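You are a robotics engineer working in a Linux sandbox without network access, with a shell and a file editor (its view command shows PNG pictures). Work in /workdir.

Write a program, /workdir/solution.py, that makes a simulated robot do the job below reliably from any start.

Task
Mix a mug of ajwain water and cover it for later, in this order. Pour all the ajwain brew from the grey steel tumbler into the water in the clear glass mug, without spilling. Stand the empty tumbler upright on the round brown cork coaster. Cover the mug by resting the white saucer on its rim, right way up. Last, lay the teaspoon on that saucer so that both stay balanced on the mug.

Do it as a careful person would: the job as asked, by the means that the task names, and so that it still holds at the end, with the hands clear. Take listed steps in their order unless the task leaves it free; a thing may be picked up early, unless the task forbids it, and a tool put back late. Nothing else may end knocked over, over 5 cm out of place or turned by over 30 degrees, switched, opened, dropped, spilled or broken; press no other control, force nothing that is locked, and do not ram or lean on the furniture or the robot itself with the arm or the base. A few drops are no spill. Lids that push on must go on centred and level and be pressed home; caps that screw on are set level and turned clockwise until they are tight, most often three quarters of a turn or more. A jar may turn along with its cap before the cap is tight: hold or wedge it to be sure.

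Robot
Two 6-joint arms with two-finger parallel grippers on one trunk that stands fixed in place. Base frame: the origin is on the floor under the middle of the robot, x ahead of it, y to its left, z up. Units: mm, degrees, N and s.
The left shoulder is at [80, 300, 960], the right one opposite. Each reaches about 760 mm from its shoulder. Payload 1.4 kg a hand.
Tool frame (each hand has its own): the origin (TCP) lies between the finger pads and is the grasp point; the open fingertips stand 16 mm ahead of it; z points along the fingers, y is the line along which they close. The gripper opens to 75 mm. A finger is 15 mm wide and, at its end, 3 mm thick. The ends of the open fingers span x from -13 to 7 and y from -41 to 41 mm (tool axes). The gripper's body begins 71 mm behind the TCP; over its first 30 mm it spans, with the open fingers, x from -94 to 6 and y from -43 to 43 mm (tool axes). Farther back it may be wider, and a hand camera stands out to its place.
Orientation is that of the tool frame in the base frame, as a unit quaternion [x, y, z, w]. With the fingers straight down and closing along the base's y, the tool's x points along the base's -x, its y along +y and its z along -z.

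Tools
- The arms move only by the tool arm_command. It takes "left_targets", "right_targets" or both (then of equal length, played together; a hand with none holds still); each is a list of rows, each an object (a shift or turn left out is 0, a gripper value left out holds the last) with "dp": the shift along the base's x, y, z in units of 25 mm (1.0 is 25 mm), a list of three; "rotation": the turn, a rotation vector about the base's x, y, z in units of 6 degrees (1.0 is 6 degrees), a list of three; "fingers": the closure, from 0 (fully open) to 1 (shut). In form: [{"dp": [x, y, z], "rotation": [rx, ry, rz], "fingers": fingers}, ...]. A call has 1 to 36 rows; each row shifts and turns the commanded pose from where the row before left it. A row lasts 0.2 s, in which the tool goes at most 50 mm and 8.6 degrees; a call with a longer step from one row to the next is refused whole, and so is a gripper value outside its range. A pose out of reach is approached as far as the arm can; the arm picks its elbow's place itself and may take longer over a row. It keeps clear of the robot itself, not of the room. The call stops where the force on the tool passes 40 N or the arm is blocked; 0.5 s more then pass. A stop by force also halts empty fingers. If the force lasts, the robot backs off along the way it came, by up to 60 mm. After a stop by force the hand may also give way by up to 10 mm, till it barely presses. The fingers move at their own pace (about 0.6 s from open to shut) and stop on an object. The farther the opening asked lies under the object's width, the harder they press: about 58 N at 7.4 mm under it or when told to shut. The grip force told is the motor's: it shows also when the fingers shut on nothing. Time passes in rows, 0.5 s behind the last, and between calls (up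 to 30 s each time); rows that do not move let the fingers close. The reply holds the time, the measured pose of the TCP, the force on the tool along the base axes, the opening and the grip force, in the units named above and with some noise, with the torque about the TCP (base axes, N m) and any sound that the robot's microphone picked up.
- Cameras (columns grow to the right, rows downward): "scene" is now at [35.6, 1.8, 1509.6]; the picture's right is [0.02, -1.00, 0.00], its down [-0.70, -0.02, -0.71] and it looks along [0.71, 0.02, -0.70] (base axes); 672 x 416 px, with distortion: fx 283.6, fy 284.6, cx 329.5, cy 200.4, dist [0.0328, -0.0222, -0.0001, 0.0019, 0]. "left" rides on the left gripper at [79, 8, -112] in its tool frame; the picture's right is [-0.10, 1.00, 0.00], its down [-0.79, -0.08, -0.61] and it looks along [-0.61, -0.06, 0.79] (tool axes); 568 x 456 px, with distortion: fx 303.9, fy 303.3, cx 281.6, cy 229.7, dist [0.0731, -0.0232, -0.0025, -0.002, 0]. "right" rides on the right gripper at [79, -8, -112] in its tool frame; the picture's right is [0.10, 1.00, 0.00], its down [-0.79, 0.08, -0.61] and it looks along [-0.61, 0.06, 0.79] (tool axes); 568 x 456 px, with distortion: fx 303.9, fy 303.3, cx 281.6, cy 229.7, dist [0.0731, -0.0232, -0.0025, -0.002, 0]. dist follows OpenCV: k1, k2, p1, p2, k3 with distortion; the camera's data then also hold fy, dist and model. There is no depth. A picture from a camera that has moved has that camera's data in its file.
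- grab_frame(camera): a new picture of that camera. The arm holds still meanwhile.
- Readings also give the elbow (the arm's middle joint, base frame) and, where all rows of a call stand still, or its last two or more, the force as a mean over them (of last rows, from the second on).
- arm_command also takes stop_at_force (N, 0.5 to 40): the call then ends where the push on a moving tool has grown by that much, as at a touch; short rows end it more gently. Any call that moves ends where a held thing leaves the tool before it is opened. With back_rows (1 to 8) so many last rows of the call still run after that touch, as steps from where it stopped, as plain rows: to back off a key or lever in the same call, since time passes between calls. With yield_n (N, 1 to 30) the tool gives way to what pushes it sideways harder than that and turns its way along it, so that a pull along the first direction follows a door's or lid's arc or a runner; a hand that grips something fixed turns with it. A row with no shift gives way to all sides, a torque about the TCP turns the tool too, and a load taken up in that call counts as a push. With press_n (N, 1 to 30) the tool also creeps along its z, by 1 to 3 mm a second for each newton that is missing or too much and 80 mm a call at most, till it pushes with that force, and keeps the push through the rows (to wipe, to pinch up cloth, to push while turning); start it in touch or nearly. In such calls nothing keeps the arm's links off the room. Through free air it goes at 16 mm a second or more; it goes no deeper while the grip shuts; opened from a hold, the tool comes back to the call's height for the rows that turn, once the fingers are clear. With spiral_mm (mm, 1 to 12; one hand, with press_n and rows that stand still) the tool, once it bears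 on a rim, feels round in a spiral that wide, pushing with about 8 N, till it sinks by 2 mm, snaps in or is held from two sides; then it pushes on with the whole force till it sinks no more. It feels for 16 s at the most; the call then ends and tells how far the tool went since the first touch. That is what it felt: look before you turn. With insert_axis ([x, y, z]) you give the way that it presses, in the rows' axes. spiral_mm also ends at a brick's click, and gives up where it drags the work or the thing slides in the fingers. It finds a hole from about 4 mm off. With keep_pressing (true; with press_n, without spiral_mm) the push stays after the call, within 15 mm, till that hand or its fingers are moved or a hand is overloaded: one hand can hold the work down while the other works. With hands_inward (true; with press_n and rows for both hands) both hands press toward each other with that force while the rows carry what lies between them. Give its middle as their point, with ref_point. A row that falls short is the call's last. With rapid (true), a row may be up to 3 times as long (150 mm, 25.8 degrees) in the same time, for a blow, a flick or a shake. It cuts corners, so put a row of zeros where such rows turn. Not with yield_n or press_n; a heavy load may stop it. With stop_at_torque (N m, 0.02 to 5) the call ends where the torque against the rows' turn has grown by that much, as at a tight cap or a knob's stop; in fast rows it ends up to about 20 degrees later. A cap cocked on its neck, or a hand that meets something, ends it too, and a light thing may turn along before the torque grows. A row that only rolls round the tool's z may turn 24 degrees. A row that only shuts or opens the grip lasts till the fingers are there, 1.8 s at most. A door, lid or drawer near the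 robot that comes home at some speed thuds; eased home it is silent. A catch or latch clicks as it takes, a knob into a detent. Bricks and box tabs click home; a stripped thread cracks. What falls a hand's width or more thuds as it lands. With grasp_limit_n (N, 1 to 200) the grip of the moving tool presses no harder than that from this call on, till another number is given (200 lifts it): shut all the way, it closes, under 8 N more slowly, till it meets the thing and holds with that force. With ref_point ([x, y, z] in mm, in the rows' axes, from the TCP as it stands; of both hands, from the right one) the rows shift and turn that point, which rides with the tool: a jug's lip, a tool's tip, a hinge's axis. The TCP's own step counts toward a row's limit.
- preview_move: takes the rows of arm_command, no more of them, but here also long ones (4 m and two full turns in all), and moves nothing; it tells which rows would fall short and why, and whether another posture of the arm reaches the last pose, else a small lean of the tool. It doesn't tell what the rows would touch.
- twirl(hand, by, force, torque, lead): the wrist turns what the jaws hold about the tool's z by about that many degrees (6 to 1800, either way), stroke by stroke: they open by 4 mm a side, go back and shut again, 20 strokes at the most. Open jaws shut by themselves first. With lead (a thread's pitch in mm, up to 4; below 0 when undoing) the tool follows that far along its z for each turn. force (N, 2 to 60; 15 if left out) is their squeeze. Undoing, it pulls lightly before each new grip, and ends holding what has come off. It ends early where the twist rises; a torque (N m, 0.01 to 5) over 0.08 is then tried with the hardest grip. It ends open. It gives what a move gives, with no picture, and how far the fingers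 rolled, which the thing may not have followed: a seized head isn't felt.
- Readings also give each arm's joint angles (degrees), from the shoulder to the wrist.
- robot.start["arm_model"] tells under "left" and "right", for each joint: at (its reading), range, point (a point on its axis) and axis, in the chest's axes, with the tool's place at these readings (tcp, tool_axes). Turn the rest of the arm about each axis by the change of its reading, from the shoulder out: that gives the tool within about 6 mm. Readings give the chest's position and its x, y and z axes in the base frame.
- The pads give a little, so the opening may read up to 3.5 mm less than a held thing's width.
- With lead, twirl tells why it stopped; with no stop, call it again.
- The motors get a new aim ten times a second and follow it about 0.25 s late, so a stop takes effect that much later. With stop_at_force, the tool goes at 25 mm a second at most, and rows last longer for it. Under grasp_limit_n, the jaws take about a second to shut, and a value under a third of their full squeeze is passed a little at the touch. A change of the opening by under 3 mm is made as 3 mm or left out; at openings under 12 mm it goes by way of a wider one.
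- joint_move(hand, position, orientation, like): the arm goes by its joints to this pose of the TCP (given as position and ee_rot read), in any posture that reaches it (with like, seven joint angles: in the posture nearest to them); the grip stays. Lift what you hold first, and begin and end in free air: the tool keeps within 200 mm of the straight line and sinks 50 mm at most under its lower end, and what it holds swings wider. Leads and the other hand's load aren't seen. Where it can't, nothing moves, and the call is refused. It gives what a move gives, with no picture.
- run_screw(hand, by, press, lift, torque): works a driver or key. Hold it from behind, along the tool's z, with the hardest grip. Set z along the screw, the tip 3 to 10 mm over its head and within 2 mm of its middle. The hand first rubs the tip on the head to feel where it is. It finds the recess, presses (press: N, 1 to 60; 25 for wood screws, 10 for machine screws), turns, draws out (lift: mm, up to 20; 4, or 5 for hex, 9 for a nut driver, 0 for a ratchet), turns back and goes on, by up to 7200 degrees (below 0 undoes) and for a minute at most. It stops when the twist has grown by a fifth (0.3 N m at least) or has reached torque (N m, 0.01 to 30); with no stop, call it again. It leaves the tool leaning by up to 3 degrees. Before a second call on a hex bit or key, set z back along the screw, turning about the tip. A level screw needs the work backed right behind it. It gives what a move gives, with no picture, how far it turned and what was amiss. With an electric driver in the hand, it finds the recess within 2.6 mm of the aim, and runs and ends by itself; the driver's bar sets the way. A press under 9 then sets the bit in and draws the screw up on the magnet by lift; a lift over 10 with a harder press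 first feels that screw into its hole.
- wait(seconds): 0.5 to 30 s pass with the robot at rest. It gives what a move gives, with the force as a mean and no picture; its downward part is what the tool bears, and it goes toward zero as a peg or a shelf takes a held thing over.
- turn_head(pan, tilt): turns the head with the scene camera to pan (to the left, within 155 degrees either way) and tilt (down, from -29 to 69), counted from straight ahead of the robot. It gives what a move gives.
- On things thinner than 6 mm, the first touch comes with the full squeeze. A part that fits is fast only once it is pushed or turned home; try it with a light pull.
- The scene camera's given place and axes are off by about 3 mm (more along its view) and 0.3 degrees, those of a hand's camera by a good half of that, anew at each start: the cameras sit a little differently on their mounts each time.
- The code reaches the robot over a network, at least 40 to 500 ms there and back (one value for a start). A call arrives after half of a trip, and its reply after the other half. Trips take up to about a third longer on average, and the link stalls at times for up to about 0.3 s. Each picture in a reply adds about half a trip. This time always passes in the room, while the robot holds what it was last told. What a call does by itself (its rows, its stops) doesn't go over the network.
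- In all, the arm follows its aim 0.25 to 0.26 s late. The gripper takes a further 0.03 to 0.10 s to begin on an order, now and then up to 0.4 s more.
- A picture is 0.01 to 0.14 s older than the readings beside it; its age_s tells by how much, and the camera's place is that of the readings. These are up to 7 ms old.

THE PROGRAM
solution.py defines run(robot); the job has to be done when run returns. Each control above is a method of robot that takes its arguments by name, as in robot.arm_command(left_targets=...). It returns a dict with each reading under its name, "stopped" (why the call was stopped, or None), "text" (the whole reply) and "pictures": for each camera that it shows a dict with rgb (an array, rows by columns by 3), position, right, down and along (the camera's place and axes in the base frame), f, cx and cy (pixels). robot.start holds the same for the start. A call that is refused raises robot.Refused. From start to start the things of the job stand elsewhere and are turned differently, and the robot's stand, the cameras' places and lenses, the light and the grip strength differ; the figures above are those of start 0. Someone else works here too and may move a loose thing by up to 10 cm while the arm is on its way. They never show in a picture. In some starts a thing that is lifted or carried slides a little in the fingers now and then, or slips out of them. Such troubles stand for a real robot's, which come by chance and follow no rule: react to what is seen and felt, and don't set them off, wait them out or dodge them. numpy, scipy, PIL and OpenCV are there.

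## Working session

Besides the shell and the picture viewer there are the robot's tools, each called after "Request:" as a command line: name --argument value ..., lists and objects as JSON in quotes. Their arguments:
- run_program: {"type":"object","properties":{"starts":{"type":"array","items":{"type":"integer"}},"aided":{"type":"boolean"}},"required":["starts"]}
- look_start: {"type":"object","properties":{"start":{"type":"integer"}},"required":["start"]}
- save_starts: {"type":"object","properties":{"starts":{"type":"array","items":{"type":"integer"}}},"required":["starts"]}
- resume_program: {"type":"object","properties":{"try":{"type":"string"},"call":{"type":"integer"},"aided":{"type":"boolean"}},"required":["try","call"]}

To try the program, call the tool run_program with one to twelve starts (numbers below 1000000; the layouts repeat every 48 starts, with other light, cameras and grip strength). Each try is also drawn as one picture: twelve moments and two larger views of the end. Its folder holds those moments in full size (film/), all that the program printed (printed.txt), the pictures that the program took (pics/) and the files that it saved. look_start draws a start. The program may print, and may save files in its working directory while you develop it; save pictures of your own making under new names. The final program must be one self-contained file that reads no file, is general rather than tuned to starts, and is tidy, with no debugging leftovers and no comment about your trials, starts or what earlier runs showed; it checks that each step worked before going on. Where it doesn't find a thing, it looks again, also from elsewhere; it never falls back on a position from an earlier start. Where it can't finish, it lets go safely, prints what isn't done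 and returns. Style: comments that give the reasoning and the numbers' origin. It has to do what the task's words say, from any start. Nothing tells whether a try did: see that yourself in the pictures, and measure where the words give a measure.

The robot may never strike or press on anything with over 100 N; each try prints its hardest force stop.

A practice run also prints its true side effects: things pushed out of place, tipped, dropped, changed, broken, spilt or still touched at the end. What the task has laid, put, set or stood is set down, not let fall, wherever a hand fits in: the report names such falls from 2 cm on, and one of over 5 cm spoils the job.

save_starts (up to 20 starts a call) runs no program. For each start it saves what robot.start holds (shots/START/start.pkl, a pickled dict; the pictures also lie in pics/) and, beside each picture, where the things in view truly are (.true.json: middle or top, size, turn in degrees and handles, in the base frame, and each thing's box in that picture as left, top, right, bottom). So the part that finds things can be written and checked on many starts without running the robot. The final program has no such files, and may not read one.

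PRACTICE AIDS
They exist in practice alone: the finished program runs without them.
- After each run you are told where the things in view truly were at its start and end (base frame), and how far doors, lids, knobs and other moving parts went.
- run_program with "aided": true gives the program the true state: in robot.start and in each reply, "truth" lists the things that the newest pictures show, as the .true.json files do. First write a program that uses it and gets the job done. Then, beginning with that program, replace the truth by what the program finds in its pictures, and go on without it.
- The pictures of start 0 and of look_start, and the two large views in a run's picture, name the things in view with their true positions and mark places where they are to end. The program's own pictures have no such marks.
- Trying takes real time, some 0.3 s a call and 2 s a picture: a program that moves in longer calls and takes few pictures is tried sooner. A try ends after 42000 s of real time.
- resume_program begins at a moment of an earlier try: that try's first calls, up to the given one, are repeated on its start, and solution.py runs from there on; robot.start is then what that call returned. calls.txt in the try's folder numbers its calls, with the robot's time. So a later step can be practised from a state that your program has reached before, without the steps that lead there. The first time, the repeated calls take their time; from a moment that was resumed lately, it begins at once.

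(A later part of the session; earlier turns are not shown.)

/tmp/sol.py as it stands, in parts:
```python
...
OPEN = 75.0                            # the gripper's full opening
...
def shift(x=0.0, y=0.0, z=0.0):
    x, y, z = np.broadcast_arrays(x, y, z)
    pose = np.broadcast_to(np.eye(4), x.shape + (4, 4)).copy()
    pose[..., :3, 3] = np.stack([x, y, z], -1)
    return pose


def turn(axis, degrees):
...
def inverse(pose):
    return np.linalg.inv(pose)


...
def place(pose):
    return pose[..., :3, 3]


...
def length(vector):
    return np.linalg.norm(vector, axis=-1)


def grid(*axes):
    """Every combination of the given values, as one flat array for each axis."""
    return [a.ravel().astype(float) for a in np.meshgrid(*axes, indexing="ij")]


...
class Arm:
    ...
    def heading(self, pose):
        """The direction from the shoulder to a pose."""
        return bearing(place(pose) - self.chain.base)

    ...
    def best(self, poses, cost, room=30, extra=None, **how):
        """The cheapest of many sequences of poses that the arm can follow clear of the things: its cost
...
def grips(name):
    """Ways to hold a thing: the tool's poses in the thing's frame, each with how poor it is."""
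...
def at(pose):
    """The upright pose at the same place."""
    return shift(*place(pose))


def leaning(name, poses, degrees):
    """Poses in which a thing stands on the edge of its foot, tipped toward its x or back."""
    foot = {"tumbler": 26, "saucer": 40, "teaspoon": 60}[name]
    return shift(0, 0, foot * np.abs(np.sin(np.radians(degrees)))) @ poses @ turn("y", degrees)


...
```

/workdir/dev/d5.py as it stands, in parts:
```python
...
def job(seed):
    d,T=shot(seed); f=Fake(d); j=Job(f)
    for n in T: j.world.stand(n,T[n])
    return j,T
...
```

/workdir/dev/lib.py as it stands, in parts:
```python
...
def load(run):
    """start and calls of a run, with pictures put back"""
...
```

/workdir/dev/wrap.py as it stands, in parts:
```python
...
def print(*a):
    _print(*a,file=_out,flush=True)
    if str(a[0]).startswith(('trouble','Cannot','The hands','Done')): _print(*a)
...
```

```bash
cd /workdir; ls runs | tail -20; cat dev/wrap.py dev/wrap2.py; cat runs/019_start30/dev.txt | cut -c1-220 | head -150
```

```text
016_start24
016_start25
016_start30
016_start34
016_start40
017_start19
017_start24
017_start25
017_start30
017_start34
017_start40
018_start2
018_start30
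018_start40
019_start19
019_start22
019_start24
019_start30
019_start40
019_start46


# ---- development wrapper
import pickle as _pk, traceback as _tb
np.set_printoptions(precision=1, suppress=True, linewidth=200)
_TN={'saucer':'saucer','coaster':'coaster','tumbler':'steel tumbler','mug':'rim of the glass mug','teaspoon':'teaspoon'}
class _Proxy:
    def __init__(s, r): s.r=r; s.start=r.start; s.Refused=r.Refused; s.log=[]; s.truth=r.start.get('truth',[]); s.clock=0
    def __getattr__(s, k):
        def f(**kw):
            try: rep=getattr(s.r,k)(**kw)
            except s.r.Refused as e:
                s.log.append((k,kw,('refused',str(e)))); print('REFUSED',k,e); raise
            small={a:b for a,b in rep.items() if a!='pictures'}
            small['pictures']={c:{a:b for a,b in p.items() if a!='rgb'} for c,p in rep.get('pictures',{}).items()}
            s.log.append((k,kw,small)); s.clock=rep.get('clock',s.clock)
            if rep.get('truth'): s.truth=rep['truth']
            extra=[l for l in rep['text'].split('\n') if l.split(':')[0] not in rep and l.strip() and l!='taken']
            if rep['stopped'] or extra: print('   [%d] %s stopped=%s %s'%(len(s.log),k,rep['stopped'],' / '.join(extra)[:300]))
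            return rep
        return f
def tr(robot,name):
    for t in robot.truth:
        if t['name']==_TN[name]: return 'true %s tilt %s yaw %s'%(np.array(t.get('centre') or t.get('top')).astype(int),t.get('tilt'),t.get('yaw'))+str({k:v for k,v in t.items() if k not in('name','centre','top','size','yaw','tilt','foot_top_z','box','handles')} or '')
    return name+' not in truth'
_run=run
_out=open('dev.txt','w'); _print=print
def print(*a):
    _print(*a,file=_out,flush=True)
    if str(a[0]).startswith(('trouble','Cannot','The hands','Done')): _print(*a)
def run(robot):
    p=_Proxy(robot)
    try: _run(p)
    except Exception: print(_tb.format_exc()); _print(_tb.format_exc()[-200:])
    _pk.dump((robot.start,p.log),open('log.pkl','wb'))
def _note(arm, what, name=None, tool=None):
    job=_J[0]; r=job.robot; w=job.world; name=name or arm.held or _J[1]
    if r.truth: r.grab_frame(camera=arm.hand)
    e=''
    if tool is not None:
        e=step_of(arm.pose@inverse(tool)); e[:3]=place(arm.pose)-place(tool); e='err %s'%e
    est=''
    if name in w.anchor: P=w.pose(name); est='%s %.0f'%(place(P@shift(0,0,HEIGHT[name]/2)),lean(P))+(' yaw %.0f'%bearing(P[:3,0]) if name=='teaspoon' else '')
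    print('%4d #%d %-7s %s %s w %.1f | est %s | %s'%(r.clock,len(r.log),what,arm.hand[0],e,arm.opening,est,tr(r,name) if r.truth and name else ''))
_J=[None,None]
def _wrap(cls,name,after=None,before=None):
    f=getattr(cls,name)
    def g(self,*a,**k):
        if before: before(self,*a,**k)
        out=f(self,*a,**k)
        if after: after(self,*a,**k)
        return out
    setattr(cls,name,g)
_wrap(Job,'__init__',lambda s,r: _J.__setitem__(0,s))
def _pk0(s,arm,name,grip):
    _J[1]=name; print('PICK',name,arm.hand,np.argmin([abs(g-grip).sum() for g,_ in grips(name)]))
_wrap(Job,'pick',before=_pk0)
_wrap(Arm,'fingers',lambda s,o,**k: (o==0 or s.world.anchor and _J[1] and length(place(s.pose)-place(s.world.pose(_J[1])))<110) and _note(s,'jaws%d'%o))
_wrap(Arm,'line',lambda s,p,*a: _J[1] and _note(s,'line',None,p))
_wrap(Arm,'settle',lambda s,p,w=0: w<4 and _note(s,'settle',None,p))
_wrap(Job,'set_down',before=lambda s,arm,p: print('SET',arm.held,place(p),'lean %.0f'%lean(p),'pitch %.0f'%(lean(s.tool_for(arm,p))-90)))
_look=Job.look
def _look2(self,camera,sought=(),anywhere=False):
    w=self.world; q={}; chk=w.check; fnd=w.find
    def check(p,n):
        r=chk(p,n)
        if r is not None and n not in q: q[n]='%s%s%s'%(n[:3],'+' if r else '-','%.2f'%r if 0<r<.75 else '')
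        return r
    def find(p,n,a=False):
        q.setdefault(n,''); b=n in w.anchor and place(w.pose(n)); r=fnd(p,n,a); q[n]+=' find-%s%s'%(n[:3],('=%s'%(place(w.pose(n))-b)[:2] if b is not False else '!') if r else '?'); return r
    w.check=check; w.find=find
    try: out=_look(self,camera,sought,anywhere)
    finally: del w.check, w.find
    o='     #%d %-5s %s'%(len(self.robot.log),camera,' '.join(q.values()))
    for n in w.anchor:
        if w.holder[n]==camera and out[n]: o+=' d%s'%w.part(n)
    last=self.__dict__.setdefault('_t',{})
    for t in self.robot.truth:
        n=[n for n in _TN if _TN[n]==t['name']]
        if not n: continue
        c=np.array(t.get('centre') or t['top'])
        if n[0] in last and length(c-last[n[0]])>2 and not w.holder.get(n[0]): o+=' MOVED %s %s'%(n[0],c-last[n[0]])
        last[n[0]]=c
        if w.holder.get(n[0]): del last[n[0]]
    print(o); return out
Job.look=_look2
_ds=World.dark_share
def _ds2(w,p):
    v=_ds(w,p); print('dark %.3f'%v); return v
World.dark_share=_ds2
_dev=World.develop; _snap={}
def _develop(w,camera,data):
    _snap[len(_J[0].robot.log)]=(camera,copy.deepcopy({k:getattr(w,k) for k in ('state','cov','posture','opening','load','anchor','holder')})); return _dev(w,camera,data)
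World.develop=_develop
_run2=run
def run(robot):
    _run2(robot); _pk.dump(_snap,open('snap.pkl','wb'))
_cg=Job.check_grip
def _cg2(self,arm):
    w=self.world; n=arm.held; b=w.grip(n); _cg(self,arm); d=step_of(w.grip(n)@inverse(b)); o=''
    if n=='tumbler':
        g=inverse(w.grip(n)); tip=carry(g,[[0,0,16]])[0]; dirn=g[:2,2]/length(g[:2,2]); o='d%.0f h%.0f p%.0f'%(tip[:2]@dirn,tip[2],lean(g)-90)
    if n!='teaspoon': print('     #%d grip  %s w%.1f %s %s lean %.0f'%(len(self.robot.log),n[:3],arm.opening,'LOST' if not d.round(6).any() else d.round(),o,lean(w.pose(n))))
Job.check_grip=_cg2
_wc=World.water_colour
def _wc2(w,p):
    v=_wc(w,p); print('water %.2f %.2f'%tuple(v)); return v
World.water_colour=_wc2
# ---- fault injection (dev only)
_FAULT=None
if _FAULT=='saucer':
    _sd0=Job.set_down
    def _sd1(self,arm,pose,done=[]):
        if arm.held=='saucer' and not done: done.append(1); pose=shift(8,6,0)@pose
        return _sd0(self,arm,pose)
    Job.set_down=_sd1
     #5 scene  find-sau!  find-coa!  find-tum!  find-mug?  find-tea!
     #7 scene sau+ coa+ tum+ tea+  find-mug?
     #9 scene sau+ coa+ tum+ tea+  find-mug?
     #11 scene sau+ coa+ tum+ tea+  find-mug!
     #15 left  sau+
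     #17 left  sau+ coa+ tum+ mug-
     #19 left  coa+ mug+0.74
     #21 left  sau+ tum+ mug+ tea+
     #23 scene sau+ coa+ tum+ mug+ tea+
     #26 right coa+ mug-
     #28 right coa+ mug+
     #30 right sau+ coa+ mug+
     #32 right coa+ tum+ mug+
     #34 scene sau+ coa+ tum+ mug+ tea+
     #35 scene sau+ coa+ tum+ mug+ tea+
fetch tumbler 67.77512606851376 17.505534255207507 False
PICK tumbler left 0
     #38 scene sau+ coa+ tum+ mug+ tea+
     #39 left  sau+ tum+ mug+ tea+
     #41 scene sau+ coa+ tum+ mug+0.74 tea+
     #42 left  sau+ tum+ mug-
 121 #46 line    l err [ 0.7 -0.5 -0.1 -0.1 -0.1  0. ] w 75.0 | est [460.3  69.7 956.8] 0 | true [463  68 957] tilt 0 yaw -178.0
 121 #47 settle  l err [ 0.7 -0.5 -0.1 -0.1 -0.1  0. ] w 75.0 | est [460.3  69.7 956.8] 0 | true [463  68 957] tilt 0 yaw -178.0
 123 #49 jaws0   l  w 65.7 | est [460.3  69.7 956.8] 0 | true [463  67 957] tilt 2 yaw -177.0
 126 #51 line    l err [ 0.4 -0.6  2.4 -0.2 -0.5  0.1] w 65.7 | est [461.5  68.5 987.6] 1 | true [464  67 989] tilt 1 yaw -177.0
     #52 grip  tum w65.7 [-2. -0. -2. -0. -0.  0.] d8 h29 p28 lean 1
fetch tumbler 18.32104197082382 0 False
     #54 grip  tum w65.5 [-1. -0.  0.  0.  1. -0.] d8 h29 p28 lean 1
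     #55 scene sau+ coa+  find-mug?
     #56 left  sau+ tum+ mug+ d[-0.6 -0.1  0.3  0.1  0.6 -0.1]
water -0.04 -0.03
     #59 grip  tum w65.5 [ 1. -0.  5. -0.  3.  1.] d4 h33 p25 lean 45
     #61 grip  tum w65.5 [-1.  0. -3.  0.  0. -1.] d6 h31 p25 lean 61
     #63 grip  tum w65.5 [ 2.  1. -2.  0. -0. -1.] d9 h31 p25 lean 84
     #65 grip  tum w62.1 [-2. -0.  1. -0. -3.  1.] d7 h30 p28 lean 105
     #71 grip  tum w61.6 [ 0.  0.  0.  0.  1. -0.] d7 h31 p26 lean 1
water -0.04 -0.28
fetch tumbler inf 0 False
fetch tumbler 12.30572945065903 258.1971372200476 True
     #74 grip  tum w61.5 [-0.  0. -1.  0. -0. -0.] d8 h30 p27 lean 0
SET tumbler [500. 180. 910.] lean 0 pitch 27
 222 #76 line    l err [-1.4  2.3 -2.4 -0.   0.1  0.4] w 61.5 | est [498.6 182.4 962.1] 0 | true [505 179 959] tilt 2 yaw -135.0
 222 #77 settle  l err [-1.4  2.3 -2.4 -0.   0.1  0.4] w 61.5 | est [498.6 182.4 962.1] 0 | true [505 179 959] tilt 2 yaw -135.0
 224 #79 line    l err [ 1.1 -0.7  5.2 -0.3 -0.9 -0.2] w 61.5 | est [501.  179.4 959.8] 1 | true [507 177 957] tilt 1 yaw -136.0
 227 #82 jaws75  l  w 74.5 | est [501.7 179.1 956.5] 0 | true [507 176 957] tilt 0 yaw -136.0
 231 #84 line    l err [-3.   1.  -2.2  0.3  0.4 -0.2] w 74.5 | est [501.7 179.1 956.5] 0 | true [507 176 957] tilt 0 yaw -136.0
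fetch tumbler 258.5128468324113 258.23619255803715 False
PICK tumbler left 3
 256 #86 jaws75  l  w 74.5 | est [501.7 179.1 956.5] 0 | true [507 176 957] tilt 0 yaw -136.0
     #88 scene sau+ coa+ tum+ mug+0.74 tea+
     #89 left  sau+ tum+ mug+0.71
     #91 scene sau+ coa+ tum+ mug+ tea+
     #92 left  sau+ tum+ mug-
 267 #94 line    l err [ 1.3 -1.3  2.1 -0.2 -0.5 -0.2] w 74.5 | est [503.4 177.9 956.5] 0 | true [508 176 957] tilt 0 yaw -134.0
 268 #96 settle  l err [-0.  -0.2 -0.6  0.1  0.1  0.1] w 74.5 | est [503.4 177.9 956.5] 0 | true [508 176 957] tilt 0 yaw -133.0
 270 #98 jaws0   l  w 70.5 | est [503.4 177.9 956.5] 0 | true [508 175 957] tilt 1 yaw -132.0
 273 #100 line    l err [-0.9  1.1  2.1  0.2 -0.3  0.3] w 70.3 | est [502.2 179.  987.5] 0 | true [507 176 989] tilt 1 yaw -132.0
     #101 grip  tum w70.3 [-3. -0.  2.  0.  1. -1.] d-0 h63 p23 lean 1
fetch tumbler inf 0 False
fetch tumbler 12.3150812945764 258.35412911221783 True
     #103 grip  tum w70.3 [ 0.  0. -0.  0. -0. -0.] d0 h63 p23 lean 1
SET tumbler [500. 180. 910.] lean 0 pitch 23
 306 #105 line    l err [-1.9  0.  -1.8  0.2  0.2  0.2] w 70.3 | est [498.  180.1 962.6] 0 | true [501 180 962] tilt 0 yaw -131.0
 306 #106 settle  l err [-1.9  0.  -1.8  0.2  0.2  0.2] w 70.3 | est [498.  180.1 962.6] 0 | true [501 180 962] tilt 0 yaw -131.0
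 309 #108 line    l err [ 1.1  0.3  2.3 -0.1 -0.6  0.1] w 70.2 | est [501.4 180.3 956.9] 1 | true [503 178 957] tilt 0 yaw -132.0
 311 #111 jaws75  l  w 75.0 | est [501.8 180.2 956.5] 0 | true [503 178 957] tilt 0 yaw -132.0
 315 #113 line    l err [-2.2  1.5 -0.2 -0.   0.  -0. ] w 75.0 | est [501.8 180.2 956.5] 0 | true [503 178 957] tilt 0 yaw -132.0
fetch tumbler 258.85163982776976 258.5610356129598 False
PICK tumbler left 3
     #116 scene sau+ coa+ tum+ mug+ tea+ MOVED tumbler [-4.  2.  0.]
     #117 left  sau+ tum+ mug+0.72
     #119 scene sau+ coa+ tum+ mug+ tea+
     #120 left  sau+ tum+ mug+0.74
 345 #122 line    l err [ 0.9 -0.7  2.  -0.  -0.4  0. ] w 75.0 | est [500.6 178.9 956.4] 0 | true [503 178 957] tilt 0 yaw -132.0
 347 #124 settle  l err [ 1.3 -0.5  1.3 -0.1 -0.4  0.1] w 75.0 | est [500.6 178.9 956.4] 0 | true [503 178 957] tilt 0 yaw -132.0
 348 #126 jaws0   l  w 72.8 | est [500.6 178.9 956.4] 0 | true [503 178 957] tilt 0 yaw -132.0
 351 #128 line    l err [-1.  -0.5  2.8 -0.2 -0.1  0. ] w 72.7 | est [501.  178.2 989.9] 1 | true [500 177 986] tilt 6 yaw -131.0
     #129 grip  tum w72.7 [ 3. -0. -1.  0.  5. -0.] d5 h69 p19 lean 5
fetch tumbler 142.25898885352714 0 False
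fetch tumbler 142.25898885352714 258.36830484105366 False
     #131 grip  tum w65.7 [ 2. -0. -5.  0. 20. -1.] d11 h77 p-1 lean 16
fetch tumbler 175.78719684709222 0 False
fetch tumbler 175.78719684709222 258.4439609029757 False
     #133 grip  tum w65.5 [-10.   0.   7.  -0.  -1.   2.] d4 h67 p-0 lean 9
     #134 scene sau+ coa+ mug+ tea+
     #135 left  tum+  find-coa? d[ -7.4   0.2   6.8   0.2 -12.9   1.9]
SET tumbler [757.3  61.8 920. ] lean 10 pitch 10
 421 #137 line    l err [-0.2  0.8  2.5  0.1 -0.4  0.1] w 65.4 | est [764.2  58.5 976.3] 10 | true [767  57 977] tilt 9 yaw -149.0
 421 #138 settle  l err [-0.2  0.8  2.5  0.1 -0.4  0.1] w 65.4 | est [764.2  58.5 976.3] 10 | true [767  57 977] tilt 9 yaw -149.0
 424 #140 line    l err [ 1.1  0.2  8.4 -0.3 -0.9  0.1] w 65.4 | est [765.6  57.7 972.3] 9 | true [769  57 973] tilt 8 yaw -149.0
 426 #142 line    l err [ 1.1  0.1  8.1 -0.4 -0.9  0.1] w 65.4 | est [765.6  57.6 972. ] 9 | true [768  57 974] tilt 8 yaw -149.0
 428 #144 line    l err [ 0.4 -0.3  7.9 -0.4 -1.2 -0.2] w 65.4 | est [765.   57.1 971.8] 9 | true [768  56 974] tilt 8 yaw -149.0
 431 #147 jaws75  l  w 75.0 | est [759.  61. 962.] 0 | true [763  59 967] tilt 3 yaw -150.0
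 435 #149 line    l err [ 0.2 -0.3  3.3 -0.4 -0.7  0.1] w 75.0 | est [759.  61. 962.] 0 | true [709  88 969] tilt 4 yaw -150.0
     #152 scene sau+ coa+ tum- find-tum? mug- find-mug=[-47.7  29.9] tea+ MOVED mug [-49.  29.   0.]
     #154 scene sau+ coa+ tum- find-tum? mug+ tea+
     #156 scene sau+ coa+ tum- find-tum? mug+ tea+
     #158 scene sau+ coa+ tum- find-tum? mug+ tea+
     #160 scene sau+ coa+ tum- find-tum? mug+ tea+
     #163 left  sau+ mug+  find-tum?
     #165 left  sau+ mug+ tea+  find-tum?
     #167 left  coa- tum+0.67 mug+
     #169 scene sau+ coa+ tum- find-tum? mug+ tea+
fetch saucer 2.0242102855376345 0.6907126870911597 False
PICK saucer right 0
     #172 scene coa+ tum- find-tum? mug+ tea+  find-sau?
     #173 right sau+ tum-
     #176 scene sau+ coa+ tum- find-tum? mug+ tea+
     #177 right sau+
 499 #181 line    r err [ 0.6  0.7  0.6 -0.2 -0.4 -0. ] w 21.8 | est [ 650.4 -195.2  920. ] 0 | true [ 650 -198  920] tilt 0 yaw 116.0
 499 #182 settle  r err [ 0.6  0.7  0.6 -0.2 -0.4 -0. ] w 21.8 | est [ 650.4 -195.2  920. ] 0 | true [ 650 -198  920] tilt 0 yaw 116.0
 501 #184 jaws0   r  w 1.8 | est [ 650.4 -195.2  920. ] 0 | true [ 652 -198  922] tilt 3 yaw 117.0
 503 #186 line    r err [-1.1  0.5 -4.2  0.3  0.7 -0.1] w 1.7 | est [ 652.8 -194.4  950.1] 0 | true [ 650 -198  943] tilt 6 yaw 116.0
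     #187 grip  sau w1.7 [ 1. -0. -0.  6.  1. -0.]  lean 5
fetch saucer 1.1102827120267775 0 False
     #189 grip  sau w1.0 [ 0. -0.  1.  1.  0. -0.]  lean 2
     #190 scene sau+ tum- find-tum? tea+  find-mug?
     #191 right sau+ mug+ d[-0.2  0.2  3.9  0.6 -0.6 -0.1]
SET saucer [573.7 111.2 999.4] lean 0 pitch 22
 513 #193 line    r err [-1.6 -0.  -4.  -0.4  0.5 -0. ] w 1.0 | est [ 572.   111.  1012.5] 1 | true [ 574  108 1012] tilt 1 yaw 145.0
 515 #195 settle  r err [ 0.7  0.6  1.3  0.2 -0.1  0.2] w 1.0 | est [ 574.2  112.1 1019. ] 0 | true [ 574  111 1018] tilt 0 yaw 145.0
 517 #197 line    r err [ 0.2  0.4  1.   0.3 -0.5  0. ] w 1.0 | est [ 574.   111.7 1009.1] 1 | true [ 575  110 1009] tilt 1 yaw 145.0
 519 #200 jaws22  r  w 22.1 | est [ 574.1  111.7 1009.4] 0 | true [ 575  110 1008] tilt 2 yaw 145.0
 522 #202 line    r err [-0.5 -1.7 -5.8 -0.3  0.6  0.2] w 22.1 | est [ 574.1  111.7 1009.4] 0 | true [ 575  110 1008] tilt 2 yaw 145.0
     #205 scene sau+ tum- find-tum? mug+ tea+
     #206 scene sau+ tum- find-tum? mug+ tea+
fetch teaspoon 26.60611333982752 7.736794695490151 False
PICK teaspoon right 21
     #209 scene sau+ tum- find-tum? mug+ tea+
     #210 right tea+
     #212 scene sau+ tum- find-tum? mug+  find-tea?
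     #213 right coa+ tum- tea- find-tea?
     #215 left  sau- mug+  find-tea?
     #217 left  sau+ tea+
 571 #221 line    r err [ 0.4 -1.4  0.5  0.3 -0.2 -0.1] w 30.2 | est [438.9 -59.2 917. ] 0 yaw -113 | true [438 -63 918] tilt 0 yaw -125.0
 571 #222 settle  r err [ 0.4 -1.4  0.5  0.3 -0.2 -0.1] w 30.2 | est [438.9 -59.2 917. ] 0 yaw -113 | true [438 -63 918] tilt 0 yaw -125.0
 573 #224 line    r err [-0.4  0.4  2.9  0.3 -0.2  0.1] w 30.2 | est [438.9 -59.2 917. ] 0 yaw -113 | true [438 -63 918] tilt 0 yaw -125.0
 575 #226 jaws0   r  w 4.5 | est [438.9 -59.2 917. ] 0 yaw -113 | true [438 -63 918] tilt 20 yaw -117.0
 578 #228 line    r err [ 0.1 -0.7 -0.9 -0.3  0.2 -0.1] w 4.5 | est [439.9 -58.8 946. ] 0 yaw -113 | true [439 -64 947] tilt 20 yaw -117.0
fetch teaspoon 19.9838941254349 0 False
     #232 scene sau+ mug+
     #233 right sau+ tum-
SET teaspoon [ 573.8  111.7 1025. ] lean 8 pitch 31
 587 #235 line    r err [-1.3 -0.6 -0.3 -0.3  0.4 -0.2] w 4.5 | est [ 571.7  110.4 1039.5] 8 yaw -141 | true [ 569  106 1041] tilt 22 yaw -145.0
 587 #236 settle  r err [-1.3 -0.6 -0.3 -0.3  0.4 -0.2] w 4.5 | est [ 571.7  110.4 1039.5] 8 yaw -141 | true [ 569  106 1041] tilt 22 yaw -145.0
 590 #238 line    r err [-0.1  0.5 -2.7  0.1 -0.1  0.1] w 4.5 | est [ 573.   111.6 1027.3] 8 yaw -141 | true [ 571  108 1028] tilt 23 yaw -144.0
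 592 #241 jaws30  r  w 30.6 | est [ 573.8  112.2 1016.6] 0 yaw -141 | true [ 571  111 1023] tilt 3 yaw -144.0
 595 #243 line    r err [ 0.  -0.3 -1.2 -0.   0.1  0. ] w 30.6 | est [ 573.8  112.2 1016.6] 0 yaw -141 | true [ 571  111 1023] tilt 3 yaw -144.0
     #246 scene sau+ tum- find-tum? mug+
dark 0.193
```

```bash
cd /workdir/dev; cat d5.py; cat c16.py; cat c13.py; cat simall.sh; cat mk.sh; cat sim.py
```

```text
from sim import *
def job(seed):
    d,T=shot(seed); f=Fake(d); j=Job(f)
    for n in T: j.world.stand(n,T[n])
    return j,T
if __name__=='__main__':
  for seed in (22,24):
    j,T=job(seed); w=j.world; w.put('saucer',at(T['mug'])@shift(0,0,89),SET_DOWN); w.put('tumbler',at(T['coaster'])@shift(0,0,6),SET_DOWN)
    for h,arm in j.arms.items():
        print(seed,h,length((place(T['mug'])-arm.chain.base)[:2]))
        poses,costs,how=j.on_saucer(arm)
        for k,(g,poor) in enumerate(grips('teaspoon')):
            q,sl=arm.solve(poses@g); i=sl.min(1).argmax()
            if sl.min(1).max()>-12: print('  ',k,'slack %.1f'%sl.min(1).max(),q[i,1].round(),'n',(sl.min(1)>.3).sum(),arm.gaps(q[i],grip=('teaspoon',inverse(g)),opening=20,skip=['saucer','mug']).min(0).round(),'pick %.0f'%j.plan_pick(arm,'teaspoon',g,T['teaspoon'])[0])
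from d5 import *
for seed in eval(sys.argv[1]):
    j,T=job(seed)
    for h,arm in j.arms.items():
        D=length((place(T['mug'])-arm.chain.base)[:2])
        if D>770: continue
        t=time.time(); poses,costs,how=j.over_mug(arm); o='%d %s %.0f'%(seed,h[0],D)
        for k,(g,poor) in enumerate(grips('tumbler')):
            c,i=arm.best(poses@g,costs,grip=('tumbler',inverse(g)),**how)
            q,sl=arm.solve(poses@g); m=sl.min(1).argmax()
            o+=' | %d: %.0f (max slack %.0f at %d)'%(k,c,sl.min(1).max(),sl[m].argmin())
        print(o,'%.1fs'%(time.time()-t))
j,T=job(22); arm=j.arms['right']; poses,costs,how=j.over_mug(arm)
for k,(g,poor) in enumerate(grips('tumbler')):
    q,sl=arm.solve(poses@g); m=sl.min(1).argmax(); print(k,sl[m].round(),q[m,:,2].round())
from lib import *
for run in sorted(glob.glob('/workdir/runs/01[3-9]*')+glob.glob('/workdir/runs/02*')):
    if len(sys.argv)>1 and sys.argv[1] not in run: continue
    if not os.path.exists(run+'/snap.pkl'): continue
    sn=pickle.load(open(run+'/snap.pkl','rb')); s,log=pickle.load(open(run+'/log.pkl','rb'))
    w=World(s); rows=[]; prev=None; eps=[]
    for n,(cam,d) in sorted(sn.items()):
        w.__dict__.update(d); h=w.holder.get('tumbler')
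        if h:
            g=inverse(w.grip('tumbler')); tip=carry(g,[[0,0,16]])[0]; dirn=g[:2,2]/length(g[:2,2])
            if prev!=h: eps.append([h[0]])
            eps[-1].append((n,w.opening[h],tip[:2]@dirn,tip[2],lean(g)-90))
        prev=h
    for e in eps:
        r=e[1:]; ix=sorted({0,min(1,len(r)-1),len(r)//2,len(r)-1})
        print(os.path.basename(run)[:3]+'_'+run.split('start')[-1],e[0],' | '.join('#%d w%.1f d%.0f h%.0f p%.0f'%r[i] for i in ix))
cd /workdir/dev; export OMP_NUM_THREADS=1; python sim.py "$1[0::2]" > /tmp/a.txt & sleep 2; python sim.py "$1[1::2]" > /tmp/b.txt; wait; cat /tmp/a.txt /tmp/b.txt | sort -n | cut -c1-250
cd /workdir; cat src/p1.py src/p2.py src/p3.py src/p4.py dev/wrap.py dev/wrap2.py > solution.py; python -c "import ast;ast.parse(open('solution.py').read())"
"""offline: perfect arms, no pictures; exercises the planning on the saved layouts"""
import lib; from lib import *
import traceback
class Fake:
    class Refused(Exception): pass
    def __init__(s,start): s.start=start; s.cmd={h:read_pose(start,h) for h in SIDES}; s.w={h:75. for h in SIDES}; s.rows=0; s.calls=0; s.want=None; s.handle=None; s.near=(99,None)
    def rep(s):
        r={'stopped':None}
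        for h in SIDES: r[h+'_position']=place(s.cmd[h]); r[h+'_ee_rot']=Rotation.from_matrix(s.cmd[h][:3,:3]).as_quat(); r[h+'_grip_width']=s.w[h]; r[h+'_joint angles']=0
        return r
    def arm_command(s,left_targets=None,right_targets=None,**k):
        h='left' if left_targets else 'right'; rows=left_targets or right_targets; assert len(rows)<=36,len(rows); s.calls+=1; s.rows+=len(rows)
        for row in rows:
            dp=25*np.array(row.get('dp',[0,0,0])); ro=6*np.array(row.get('rotation',[0,0,0])); assert length(dp)<50 and length(ro)<8.6,(dp,ro)
            p=place(s.cmd[h])+dp; s.cmd[h]=nudge(np.r_[0,0,0,ro])@s.cmd[h]; s.cmd[h][:3,3]=p
            if s.handle is not None and length((place(s.cmd[h])-s.handle[0])[:2])<260:
                pts=carry(s.cmd[h],(mesh(6,4,6)@blocks(s.w[h],SIDES[h])).reshape(-1,3)); g=length(pts[:,None]-s.handle).min()-5
                if g<s.near[0]: s.near=(g,s.want)
            if 'fingers' in row: s.w[h]=75*(1-row['fingers']) or {'tumbler':64.5,'saucer':3,'teaspoon':6}[s.want]
        return s.rep()
    def wait(s,**k): return s.rep()
    def joint_move(s,**k): return s.rep()
    def turn_head(s,**k): return s.rep()
lib.ATTEMPTS=1
Arm.STICTION=Arm.STICTION*0; Arm.SOFTNESS=Arm.SOFTNESS*0
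_sd=Job.set_down; _pick=Job.pick; _hover=Job.hover
def go(seed,move=None):
    d,T=shot(seed); f=Fake(d); out=[]
    if move: move(T)
    m=[t for t in json.load(open(f'/workdir/shots/{seed}/pics/000_scene.true.json'))['things'] if t['name']=='glass mug'][0]
    f.handle=carry(T['mug']@turn('z',m['yaw']),[[r,0,z] for r,z in ((45,75),(55,75),(62,68),(64,58),(64,48),(62,38),(55,30),(45,26))])
    def look(self,camera,sought=(),anywhere=False):
        for name in sought:
            if name not in self.world.anchor: self.world.stand(name,T[name])
        return {n:True for n in DRUMS}
    Job.look=look; Job.check_grip=lambda *a:None; Job.picture=lambda *a:None; World.water_colour=lambda *a:np.full(2,np.nan); World.dark_share=lambda *a:1
    def pick(self,arm,name,grip):
        f.want=name; g=np.argmin([abs(g-grip).sum() for g,_ in grips(name)]); out.append('%s:%s%d'%(name[:3],arm.hand[0].upper(),g)); return _pick(self,arm,name,grip)
    Job.pick=pick
    lib.print=lambda *a: out.append('%.0f%s'%(a[2],'r' if a[4] else '')) if a[0]=='fetch' else a[0]=='tint' or out.append(' '.join(map(str,a)))
    def sd(self,arm,pose):
        n=arm.held; b={'tumbler':'coaster','saucer':'mug','teaspoon':'saucer'}[n]; q,sl=arm.solve(self.tool_for(arm,pose)); off=length((place(pose)-place(self.world.pose(b)))[:2])
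        if n!='saucer': out.append('[off %.0f lean %.0f sl %.0f gap %.0f]'%(off,lean(pose),sl,arm.gaps(q[None],opening=JAWS[n],skip=[b,'mug'][:1+(n=='teaspoon')])[0,2:].min()))
        return _sd(self,arm,pose)
    Job.set_down=sd; World.dark_share=lambda w,p:float(place(w.pose('teaspoon'))[2]>950)
    t=time.time()
    try: run(f)
    except Exception as e: out.append('FAIL '+repr(e)+' @'+'>'.join(fr.name for fr in traceback.extract_tb(e.__traceback__)[2:]))
    print(seed,'%.0fs'%(time.time()-t),f.rows//5,' '.join(out),'HANDLE %.0f %s'%f.near if f.near[0]<15 else '',flush=True)
if __name__=='__main__':
    for s in eval(sys.argv[1]): go(s)
```

```bash
cd /workdir; cat runs/019_start40/dev.txt | cut -c1-200 | sed -n 14,75p
```

```text
fetch tumbler 68.23956177431026 18.23956177431026 False
PICK tumbler right 0
     #35 scene  find-tum?
     #36 right tum+
     #38 scene sau+ coa+ tum+ mug+0.65
     #39 right tum+
 117 #41 line    r err [ 0.4 -0.3  2.  -0.1 -0.2 -0. ] w 74.9 | est [451.9 162.9 956.8] 0 | true [460 162 957] tilt 0 yaw 9.0
 119 #43 settle  r err [ 0.5  0.2 -0.1 -0.  -0.1  0. ] w 74.9 | est [451.9 162.9 956.8] 0 | true [460 162 957] tilt 0 yaw 9.0
 121 #45 jaws0   r  w 66.6 | est [451.9 162.9 956.8] 0 | true [460 163 957] tilt 1 yaw 9.0
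 124 #47 line    r err [ 0.5  0.7 -2.8  0.2  0.   0.1] w 66.6 | est [452.6 162.6 980.7] 0 | true [460 163 983] tilt 1 yaw 9.0
     #48 grip  tum w66.6 [-1. -0. -2.  1. -0. -2.] d8 h30 p28 lean 2
fetch tumbler 17.80657067903898 0 False
     #50 grip  tum w66.6 [-0.  0. -0. -1. -1.  1.] d8 h30 p29 lean 2
     #51 scene sau+ coa+ mug+0.68
     #52 right tum+0.73 mug+ d[-0.2 -0.2 -0.5 -0.7 -1.   1.3]
water 0.02 -0.05
     #55 grip  tum w66.6 [ 2.  0.  0. -0.  2.  0.] d9 h32 p28 lean 46
     #57 grip  tum w66.6 [ 0.  0. -0.  1. -0. -1.] d9 h32 p28 lean 58
     #59 grip  tum w66.2 [-0. -0. -2.  0. -2. -0.] d11 h30 p30 lean 82
     #61 grip  tum w66.2 [-1. -0.  2. -0. -1.  0.] d8 h31 p31 lean 106
     #67 grip  tum w66.2 [-2. -2.  4. -0. -2.  1.] d3 h31 p33 lean 2
water 0.01 -0.26
fetch tumbler inf 0 False
fetch tumbler 10.47458955358913 190.13765344426807 True
     #70 grip  tum w66.2 [ 0.  1. -4.  0.  3. -1.] d7 h30 p30 lean 2
SET tumbler [500. 150. 910.] lean 0 pitch 30
 206 #72 line    r err [-1.5 -1.1 -5.9 -0.3  0.3 -0.2] w 66.2 | est [498.5 148.9 958.6] 0 | true [508 150 958] tilt 2 yaw -10.0
 208 #74 settle  r err [-0.3 -0.2 -2.  -0.1  0.3 -0. ] w 66.2 | est [499.8 149.8 962.5] 0 | true [508 152 962] tilt 2 yaw -10.0
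 210 #76 line    r err [ 0.5  1.   2.2  0.6 -0.5  0.1] w 65.9 | est [500.5 151.  956.8] 1 | true [509 153 957] tilt 1 yaw -10.0
 212 #79 jaws75  r  w 74.9 | est [500.9 151.4 956.5] 0 | true [509 153 957] tilt 0 yaw -10.0
 216 #81 line    r err [-0.6 -0.9 -4.5 -0.1  0.1  0.1] w 74.9 | est [500.9 151.4 956.5] 0 | true [509 153 957] tilt 0 yaw -10.0
fetch tumbler 190.71247919586713 190.57435476929035 False
PICK tumbler left 3
     #86 scene sau+ coa+ tum+ mug+ tea+
     #87 left  sau+ coa+ tum+ mug+ tea+
     #89 scene sau+ coa+ tum+ mug+ tea+
     #90 left  sau+ coa- tum+ mug+0.69
 255 #93 line    l err [ 0.9 -0.2  0.1  0.  -0.2 -0.1] w 74.9 | est [499.9 153.4 956.5] 0 | true [509 153 957] tilt 0 yaw -10.0
 255 #94 settle  l err [ 0.9 -0.2  0.1  0.  -0.2 -0.1] w 74.9 | est [499.9 153.4 956.5] 0 | true [509 153 957] tilt 0 yaw -10.0
 257 #96 jaws0   l  w 70.2 | est [499.9 153.4 956.5] 0 | true [510 150 958] tilt 3 yaw -6.0
 260 #98 line    l err [ 0.5 -0.1  1.6  0.1  0.   0.1] w 70.2 | est [501.6 153.  987.3] 0 | true [510 150 989] tilt 3 yaw -6.0
     #99 grip  tum w70.2 [-3. -1. -1.  1.  2. -2.] d3 h63 p22 lean 3
fetch tumbler 92.48214046677238 0 False
fetch tumbler 92.48214046677238 182.779858344169 False
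     #101 grip  tum w63.0 [-8.  1.  4. -1. 10.  2.] d-2 h59 p12 lean 3
fetch tumbler 127.67152609060868 0 False
fetch tumbler 127.67152609060868 179.51142476492709 False
     #103 grip  tum w63.0 [-0.  0.  3. -0. -1.  2.] d-4 h59 p13 lean 3
     #104 scene sau+ mug+ tea+  find-coa?
     #105 left  coa+ tum+ d[-9.8 -0.2 -7.4 -0.2 -0.6  1.7]
SET tumbler [744.   33.3 917.5] lean 4 pitch 17
 309 #107 line    l err [-0.1 -0.6  4.1  0.1 -0.6  0.1] w 63.0 | est [747.   31.3 976.1] 4 | true [755  32 976] tilt 5 yaw -16.0
 310 #109 settle  l err [-0.  -0.   1.6 -0.3 -0.   0.2] w 63.0 | est [746.9  31.9 973.5] 4 | true [754  31 973] tilt 5 yaw -16.0
 313 #111 line    l err [ 2.2 -1.9  1.6 -0.5 -1.1 -0.2] w 63.0 | est [749.4  29.8 963.9] 3 | true [757  29 964] tilt 4 yaw -16.0
 316 #114 jaws75  l  w 74.9 | est [747.4  30.8 962.2] 0 | true [756  29 963] tilt 0 yaw -16.0
 320 #116 line    l err [ 3.9  6.3 -2.   0.1 -0.7  1. ] w 74.9 | est [747.4  30.8 962.2] 0 | true [756  29 963] tilt 0 yaw -16.0
     #119 scene sau+ coa+ tum+ mug- find-mug=[-19.7  11.3] tea+ MOVED mug [-22.  10.   0.]
     #120 scene sau+ coa+ tum+ mug+ tea+
fetch saucer 1.677731352474129 0.7578854455774959 False
PICK saucer right 0
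     #123 scene sau+ coa+ tum+ mug+ tea+
     #124 right sau+ tum+0.72 mug+ tea+
```

```bash
cd /workdir/dev; cat > c18.py <<'EOF'
from d5 import *
for seed in range(48):
    j,T=job(seed); o=''; best=99
    m=[t for t in json.load(open(f'/workdir/shots/{seed}/pics/000_scene.true.json'))['things'] if t['name']=='glass mug'][0]
    for h,arm in j.arms.items():
        C=at(T['coaster']); D=length((place(C)-arm.chain.base)[:2])
        if D>790: continue
        o+=' | %s %.0f'%(h[0],D)
        for k in (0,1):
          g=list(grips('tumbler'))[k][0]
          for tips in ([0],np.arange(-8,9,2)):
            swing,short,tip=grid(np.arange(-60,61,4),np.arange(0,70,3),tips)
            down=leaning('tumbler',C@turn('z',arm.heading(C))@shift(-short,0,6)@turn('z',swing),tip)
            way=np.stack([shift(0,0,20)@down@shift(-60),shift(0,0,10)@down@shift(-30),down],1)
            c,i=arm.best(way@g,10*short+abs(swing)/6+abs(tip),grip=('tumbler',inverse(g)),room=20,opening=OPEN,skip=['coaster'])
            o+=' %s'%('--' if i is None else '%d(%d,%d)'%(short[i],swing[i],tip[i]))
            if k==0 and i is not None and len(tips)==1: best=min(best,short[i])
    rel=place(T['mug'])-place(T['coaster'])
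    if best>0: print(seed,'coaster',place(T['coaster'])[:2].round(),'mug rel',rel[:2].round(),'handle yaw',m['yaw'],o,flush=True)
EOF
OMP_NUM_THREADS=1 timeout 550 python c18.py
```

```text
6 coaster [754. -43.] mug rel [ -69. -148.] handle yaw -107.0  | l 774 69(0,0) 51(0,-4) 60(0,0) 33(0,-6) | r 740 33(0,0) 18(-4,-4) 24(-4,0) 0(-4,-6)
14 coaster [749.  44.] mug rel [ -66. -159.] handle yaw 80.0  | l 735 30(0,0) 12(0,-4) 21(0,0) 0(0,-6) | r 770 63(0,0) 48(-4,-4) 54(-4,0) 30(0,-6)
24 coaster [816. 230.] mug rel [ -88. -241.] handle yaw 9.0  | l 759 54(0,0) 36(0,-4) 45(0,0) 18(0,-6)
25 coaster [ 812. -112.] mug rel [-271.  -48.] handle yaw -77.0  | r 775 -- 60(16,-4) 66(16,0) 39(12,-6)
30 coaster [761.  57.] mug rel [-138.   21.] handle yaw 54.0  | l 742 -- -- -- -- | r 787 -- -- -- 54(16,-6)
34 coaster [788.  44.] mug rel [-213.  -15.] handle yaw 114.0  | l 772 -- 54(-12,-4) 57(-8,0) 33(-8,-6)
37 coaster [731.  37.] mug rel [-133.  -81.] handle yaw 78.0  | l 721 18(-12,0) 0(-8,-4) 6(-8,0) 0(-20,-6) | r 751 -- -- -- --
40 coaster [765.  27.] mug rel [-174.  -12.] handle yaw 84.0  | l 756 69(-24,0) 42(-16,-4) 54(-20,0) 24(-16,-6) | r 777 -- -- -- --
45 coaster [774. 170.] mug rel [-185. -102.] handle yaw -172.0  | l 726 21(-8,0) 3(-4,-4) 9(-4,0) 0(-8,-6)
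```

```bash
cd /workdir; cat runs/019_start22/dev.txt | cut -c1-200 | sed -n 14,62p; cat dev/c17.py; cat dev/lib.py; cat dev/replay.py
```

```text
     #37 scene sau+ coa+ tum+0.69 mug+ tea+
     #38 scene sau+ coa+ tum+0.71 mug+ tea+
fetch tumbler 104.22457337390391 102.3902915816078 False
PICK tumbler right 1
     #42 scene coa+  find-tum?
     #43 right coa+ tum+ mug+
     #45 scene sau+ coa+ tum- find-tum? mug+
     #46 right coa+ tum+
 127 #49 line    r err [ 1.2  1.3  3.4  0.2 -0.4  0.4] w 74.9 | est [472.6  80.2 956.7] 0 | true [471  80 957] tilt 0 yaw -144.0
 129 #52 settle  r err [-0.2  0.1 -0.3 -0.   0.2 -0. ] w 74.9 | est [472.6  80.2 956.7] 0 | true [471  80 957] tilt 0 yaw -144.0
 131 #54 jaws0   r  w 65.5 | est [472.6  80.2 956.7] 0 | true [470  83 958] tilt 3 yaw -150.0
 133 #56 line    r err [ 1.5  0.3  0.8  0.3 -0.3 -0. ] w 65.5 | est [473.3  80.2 985.7] 0 | true [471  84 988] tilt 2 yaw -150.0
     #57 grip  tum w65.5 [-3.  1. -1. -1. -0.  1.] d5 h39 p25 lean 1
fetch tumbler 78.2865745402185 0 False
fetch tumbler 78.2865745402185 103.15746830757311 False
     #59 grip  tum w65.5 [-1. -1.  6.  1. -1. -0.] d-1 h41 p26 lean 1
     #60 scene coa+  find-mug?
     #61 right coa+ tum+ mug+ d[-0.5 -1.3 -4.3  1.2 -0.8 -0.3]
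water 0.03 -0.03
     #64 grip  tum w65.5 [ 0.  0. -1. -1.  2.  1.] d1 h41 p24 lean 46
     #66 grip  tum w62.9 [-1. -1. -0.  1.  5. -2.] d1 h41 p18 lean 57
     #69 grip  tum w62.9 [-1.  0. -0.  0.  0. -1.] d1 h40 p18 lean 82
     #71 grip  tum w62.7 [ -2.  -1.   4.   1. -11.   0.] d-5 h37 p29 lean 108
     #77 grip  tum w62.4 [ 1.  0. -3. -0. 13.  0.] d-0 h41 p16 lean 13
water 0.03 -0.07
trouble: the brew has not been seen to go into the mug
fetch tumbler 15.397367167299489 0 False
     #80 grip  tum w62.4 [-1. -1. -1.  0.  2.  1.] d1 h40 p14 lean 2
     #81 scene sau+ coa+  find-mug?
     #82 right coa+ tum+ mug- find-mug? d[-0.6 -0.5 -0.9  0.2  1.7  0.6]
     #84 left  tum+ mug+
water 0.07 -0.14
     #88 grip  tum w62.4 [-0.  1. -0. -0. -2. -1.] d1 h40 p16 lean 44
     #90 grip  tum w62.4 [ 0.  0.  0. -0.  0. -0.] d0 h40 p16 lean 60
     #92 grip  tum w62.4 [-1. -0.  0.  0.  1. -0.] d0 h40 p15 lean 83
     #94 grip  tum w61.6 [-2. -0.  1.  0.  2.  0.] d-1 h39 p14 lean 107
     #100 grip  tum w60.8 [-1. -0.  2.  0.  2.  0.] d-2 h39 p11 lean 2
water 0.07 -0.15
fetch tumbler 23.462909887571787 0 False
     #103 grip  tum w60.8 [  2.  -2.   2.   1. -11.   2.] d-4 h38 p22 lean 2
fetch tumbler 0.5920295444146995 0 False
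     #105 grip  tum w60.8 [ 8.  2. -5. -1.  4.  1.] d3 h45 p19 lean 4
     #106 scene sau+ mug+0.67  find-coa?
     #107 right tum+  find-coa? d[-2.3  1.5 -4.5 -1.2  3.7  0.6]
     #109 left  sau- coa+0.69 tum- mug+
SET tumbler [613.2 134.3 916. ] lean 0 pitch 19
 331 #112 line    r err [-0.3  0.   2.8 -0.2 -0.3 -0.1] w 60.8 | est [612.9 134.3 973.3] 0 | true [613 136 980] tilt 6 yaw -160.0
 331 #113 settle  r err [-0.3  0.   2.8 -0.2 -0.3 -0.1] w 60.8 | est [612.9 134.3 973.3] 0 | true [613 136 980] tilt 6 yaw -160.0
 334 #115 line    r err [ 0.1 -0.5  6.4 -0.  -0.3 -0.1] w 60.8 | est [613.3 133.7 967. ] 0 | true [613 136 974] tilt 6 yaw -160.0
from replay import *
def show(w):
    g=inverse(w.grip('tumbler')); tip=carry(g,[[0,0,16]])[0]; dirn=g[:2,2]/length(g[:2,2]); return 'd%.0f h%.0f p%.0f'%(tip[:2]@dirn,tip[2],lean(g)-90)
if __name__=='__main__':
  ims=[]
  for a in sys.argv[2:]:
    run,ns=a.split(':')
    for n,w,pic,r in views(run,eval('['+ns+']')):
        b=show(w); w.fit_in_hand(pic,'tumbler',IN_HAND['tumbler']); pic.free=np.maximum(pic.free,0); im=draw(w,pic,['tumbler'],2)[::-1,::-1]
        x=340 if pic.camera=='right' else 300; im=im[170:760,x:x+520].copy(); im=cv2.resize(im,None,fx=.62,fy=.62,interpolation=cv2.INTER_AREA); cv2.putText(im,'%d %s'%(n,show(w)),(5,18),0,.55,(0,255,255),1); ims.append(im)
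  mosaic(ims,int(sys.argv[1]))
import sys,pickle,time,json,glob,os
src=''.join(open(f'/workdir/src/p{i}.py').read() for i in (1,2,3,4) if os.path.exists(f'/workdir/src/p{i}.py'))
open('/tmp/sol.py','w').write(src)
exec(compile(src,'/tmp/sol.py','exec'))
np.set_printoptions(precision=2,suppress=True,linewidth=200)
TN={'saucer':'saucer','coaster':'coaster','tumbler':'steel tumbler','mug':'rim of the glass mug','teaspoon':'teaspoon'}
def truth(lst):
    T={t['name']:t for t in lst}; o={}
    for n,k in TN.items():
        if k in T:
            c=T[k].get('centre') or T[k]['top']; z=T[k]['foot_top_z'][0] if 'foot_top_z' in T[k] else c[2]-90
            o[n]=shift(c[0],c[1],z)@turn('z',T[k]['yaw'] if n=='teaspoon' else 0)
    return o
def shot(s):
    return pickle.load(open(f'/workdir/shots/{s}/start.pkl','rb')), truth(json.load(open(f'/workdir/shots/{s}/pics/000_scene.true.json'))['things'])
def draw(w,pic,names=None,z=1):
    im=np.clip(255*(pic.rgb[...,::-1]/255)**.7,0,255).astype(np.uint8); im[pic.free<.5]//=2; im[...,0][pic.free<.5]+=30
    im=cv2.resize(im,None,fx=z,fy=z,interpolation=cv2.INTER_CUBIC)
    for n in names or w.anchor:
        if n=='teaspoon': pts=np.vstack([spoon_handle(0),spoon_bowl(24,16)]); px=pic.pixels(carry(inverse(w.eye(pic))@w.pose(n),pts))
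        else: pts,px,_,_=w.project(pic,n,looks(n,place(inverse(w.pose(n))@w.eye(pic))),w.state)
        v=w.visible(pic,n,carry(w.pose(n),pts))
        for p,k in zip(px,v):
            if abs(p).max()<2000: cv2.circle(im,tuple(int(round((a+.5)*z-.5)) for a in p),1,(0,255,0) if k else (0,0,255),-1)
    return im
def mosaic(ims,n,out='/workdir/dev/t.png'):
    h=max(i.shape[0] for i in ims);w=max(i.shape[1] for i in ims)
    ims=[cv2.copyMakeBorder(i,0,h-i.shape[0],0,w-i.shape[1],0) for i in ims]
    while len(ims)%n: ims.append(np.zeros_like(ims[0]))
    cv2.imwrite(out,np.vstack([np.hstack(ims[i:i+n]) for i in range(0,len(ims),n)]))
def load(run):
    """start and calls of a run, with pictures put back"""
    if not os.path.isdir(run): run=glob.glob('/workdir/runs/'+run+'*')[0]
    s,log=pickle.load(open(run+'/log.pkl','rb')); files=sorted(f for f in glob.glob(run+'/pics/*.png') if not os.path.basename(f).startswith('000'))
    for k,kw,r in log:
        if k=='grab_frame':
            f=files.pop(0); assert f.endswith(kw['camera']+'.png'),f
            r['pictures'][kw['camera']]['rgb']=cv2.imread(f)[...,::-1]; r['file']=os.path.basename(f)[:-4]
    return s,log
def frames(run,names=('saucer','coaster','tumbler','mug')):
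    """runs the filter over a run's pictures, things starting from the truth; yields before each picture's fits"""
    s,log=load(run); w=World(s); T=truth(s['truth']); T.update(truth(next(r for k,_,r in log if k=='grab_frame')['truth']))
    for n in T: w.put(n,T[n],[1,1,.3,.1,.1,0])
    for k,kw,r in log:
        if k=='grab_frame':
            pic=w.develop(kw['camera'],r['pictures'][kw['camera']]); yield w,pic,r
            for n in names: w.fit(pic,n)
        elif isinstance(r,dict): w.read(r)
def rectify(w,pic,pose,half=60,lo=-15,hi=110,z=5):
    """view of the vertical plane through a thing, facing the eye"""
    e=place(inverse(pose)@w.eye(pic)); F=pose@turn('z',bearing(-e))
    y,h=np.meshgrid(np.arange(half,-half,-1/z),np.arange(hi,lo,-1/z)); X=np.stack([0*y,y,h],-1)
    uv=pic.pixels(carry(inverse(w.eye(pic))@F,X.reshape(-1,3))).reshape(y.shape+(2,))
    return np.clip(255*(sample(pic.rgb,uv)[...,::-1]/255)**.6,0,255).astype(np.uint8),length(e[:2]),e[2]
"""re-runs the program's own code against a logged run, as long as it asks for the same pictures; hook(job,camera,picture,n) is called before each look"""
import lib; from lib import *
import copy
def snapshots(run):
    """uses the run's own solution.py to get the world before each look"""
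    run=glob.glob('/workdir/runs/'+run+'*')[0]
    if os.path.exists(run+'/snap.pkl'): return pickle.load(open(run+'/snap.pkl','rb'))
    s,log=load(run); G={}; code=open(run+'/solution.py').read().replace("open('dev.txt','w')","open('/dev/null','w')").replace("_pk.dump((robot.start,p.log),open('log.pkl','wb'))","pass")
    exec(compile(code,run+'/solution.py','exec'),G); out={}
    class R:
        class Refused(Exception): pass
        start=s; i=0
        def __getattr__(me,k):
            def f(**kw):
                k2,kw2,r=log[me.i]; me.i+=1; assert k2==k,(me.i,k,k2); return r
            return f
    r=R(); dev=G['World'].develop
    def develop(w,camera,data):
        out[r.i]=(camera,copy.deepcopy({k:getattr(w,k) for k in ('state','cov','posture','opening','load','anchor','holder')})); return dev(w,camera,data)
    G['World'].develop=develop; G['_print']=lambda *a,**k:0; G['run'](r)
    pickle.dump(out,open(run+'/snap.pkl','wb')); return out
def views(run,which=None):
    s,log=load(run); sn=snapshots(run)
    for n,(camera,d) in sn.items():
        if which is None or n in which:
            w=World(s); w.__dict__.update(copy.deepcopy(d)); r=log[n-1][2]
            yield n,w,w.develop(camera,r['pictures'][camera]),r
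if __name__=='__main__':
    ims=[]
    for a in sys.argv[2:]:
        run,ns=a.split(':')
        for n,w,pic,r in views(run,eval('['+ns+']')):
            o=''
            for m in list(w.anchor):
                f=w.check(pic,m)
                if f is not None: o+=' %s%s%s'%(m[:3],'+' if f else '-','%.2f'%f)
            im=draw(w,pic)
            if pic.camera!='scene': im=im[::-1,::-1].copy()
            cv2.putText(im,'%d'%n+o,(5,18),0,.55,(0,255,255),1); ims.append(im)
    mosaic(ims,int(sys.argv[1]))
```

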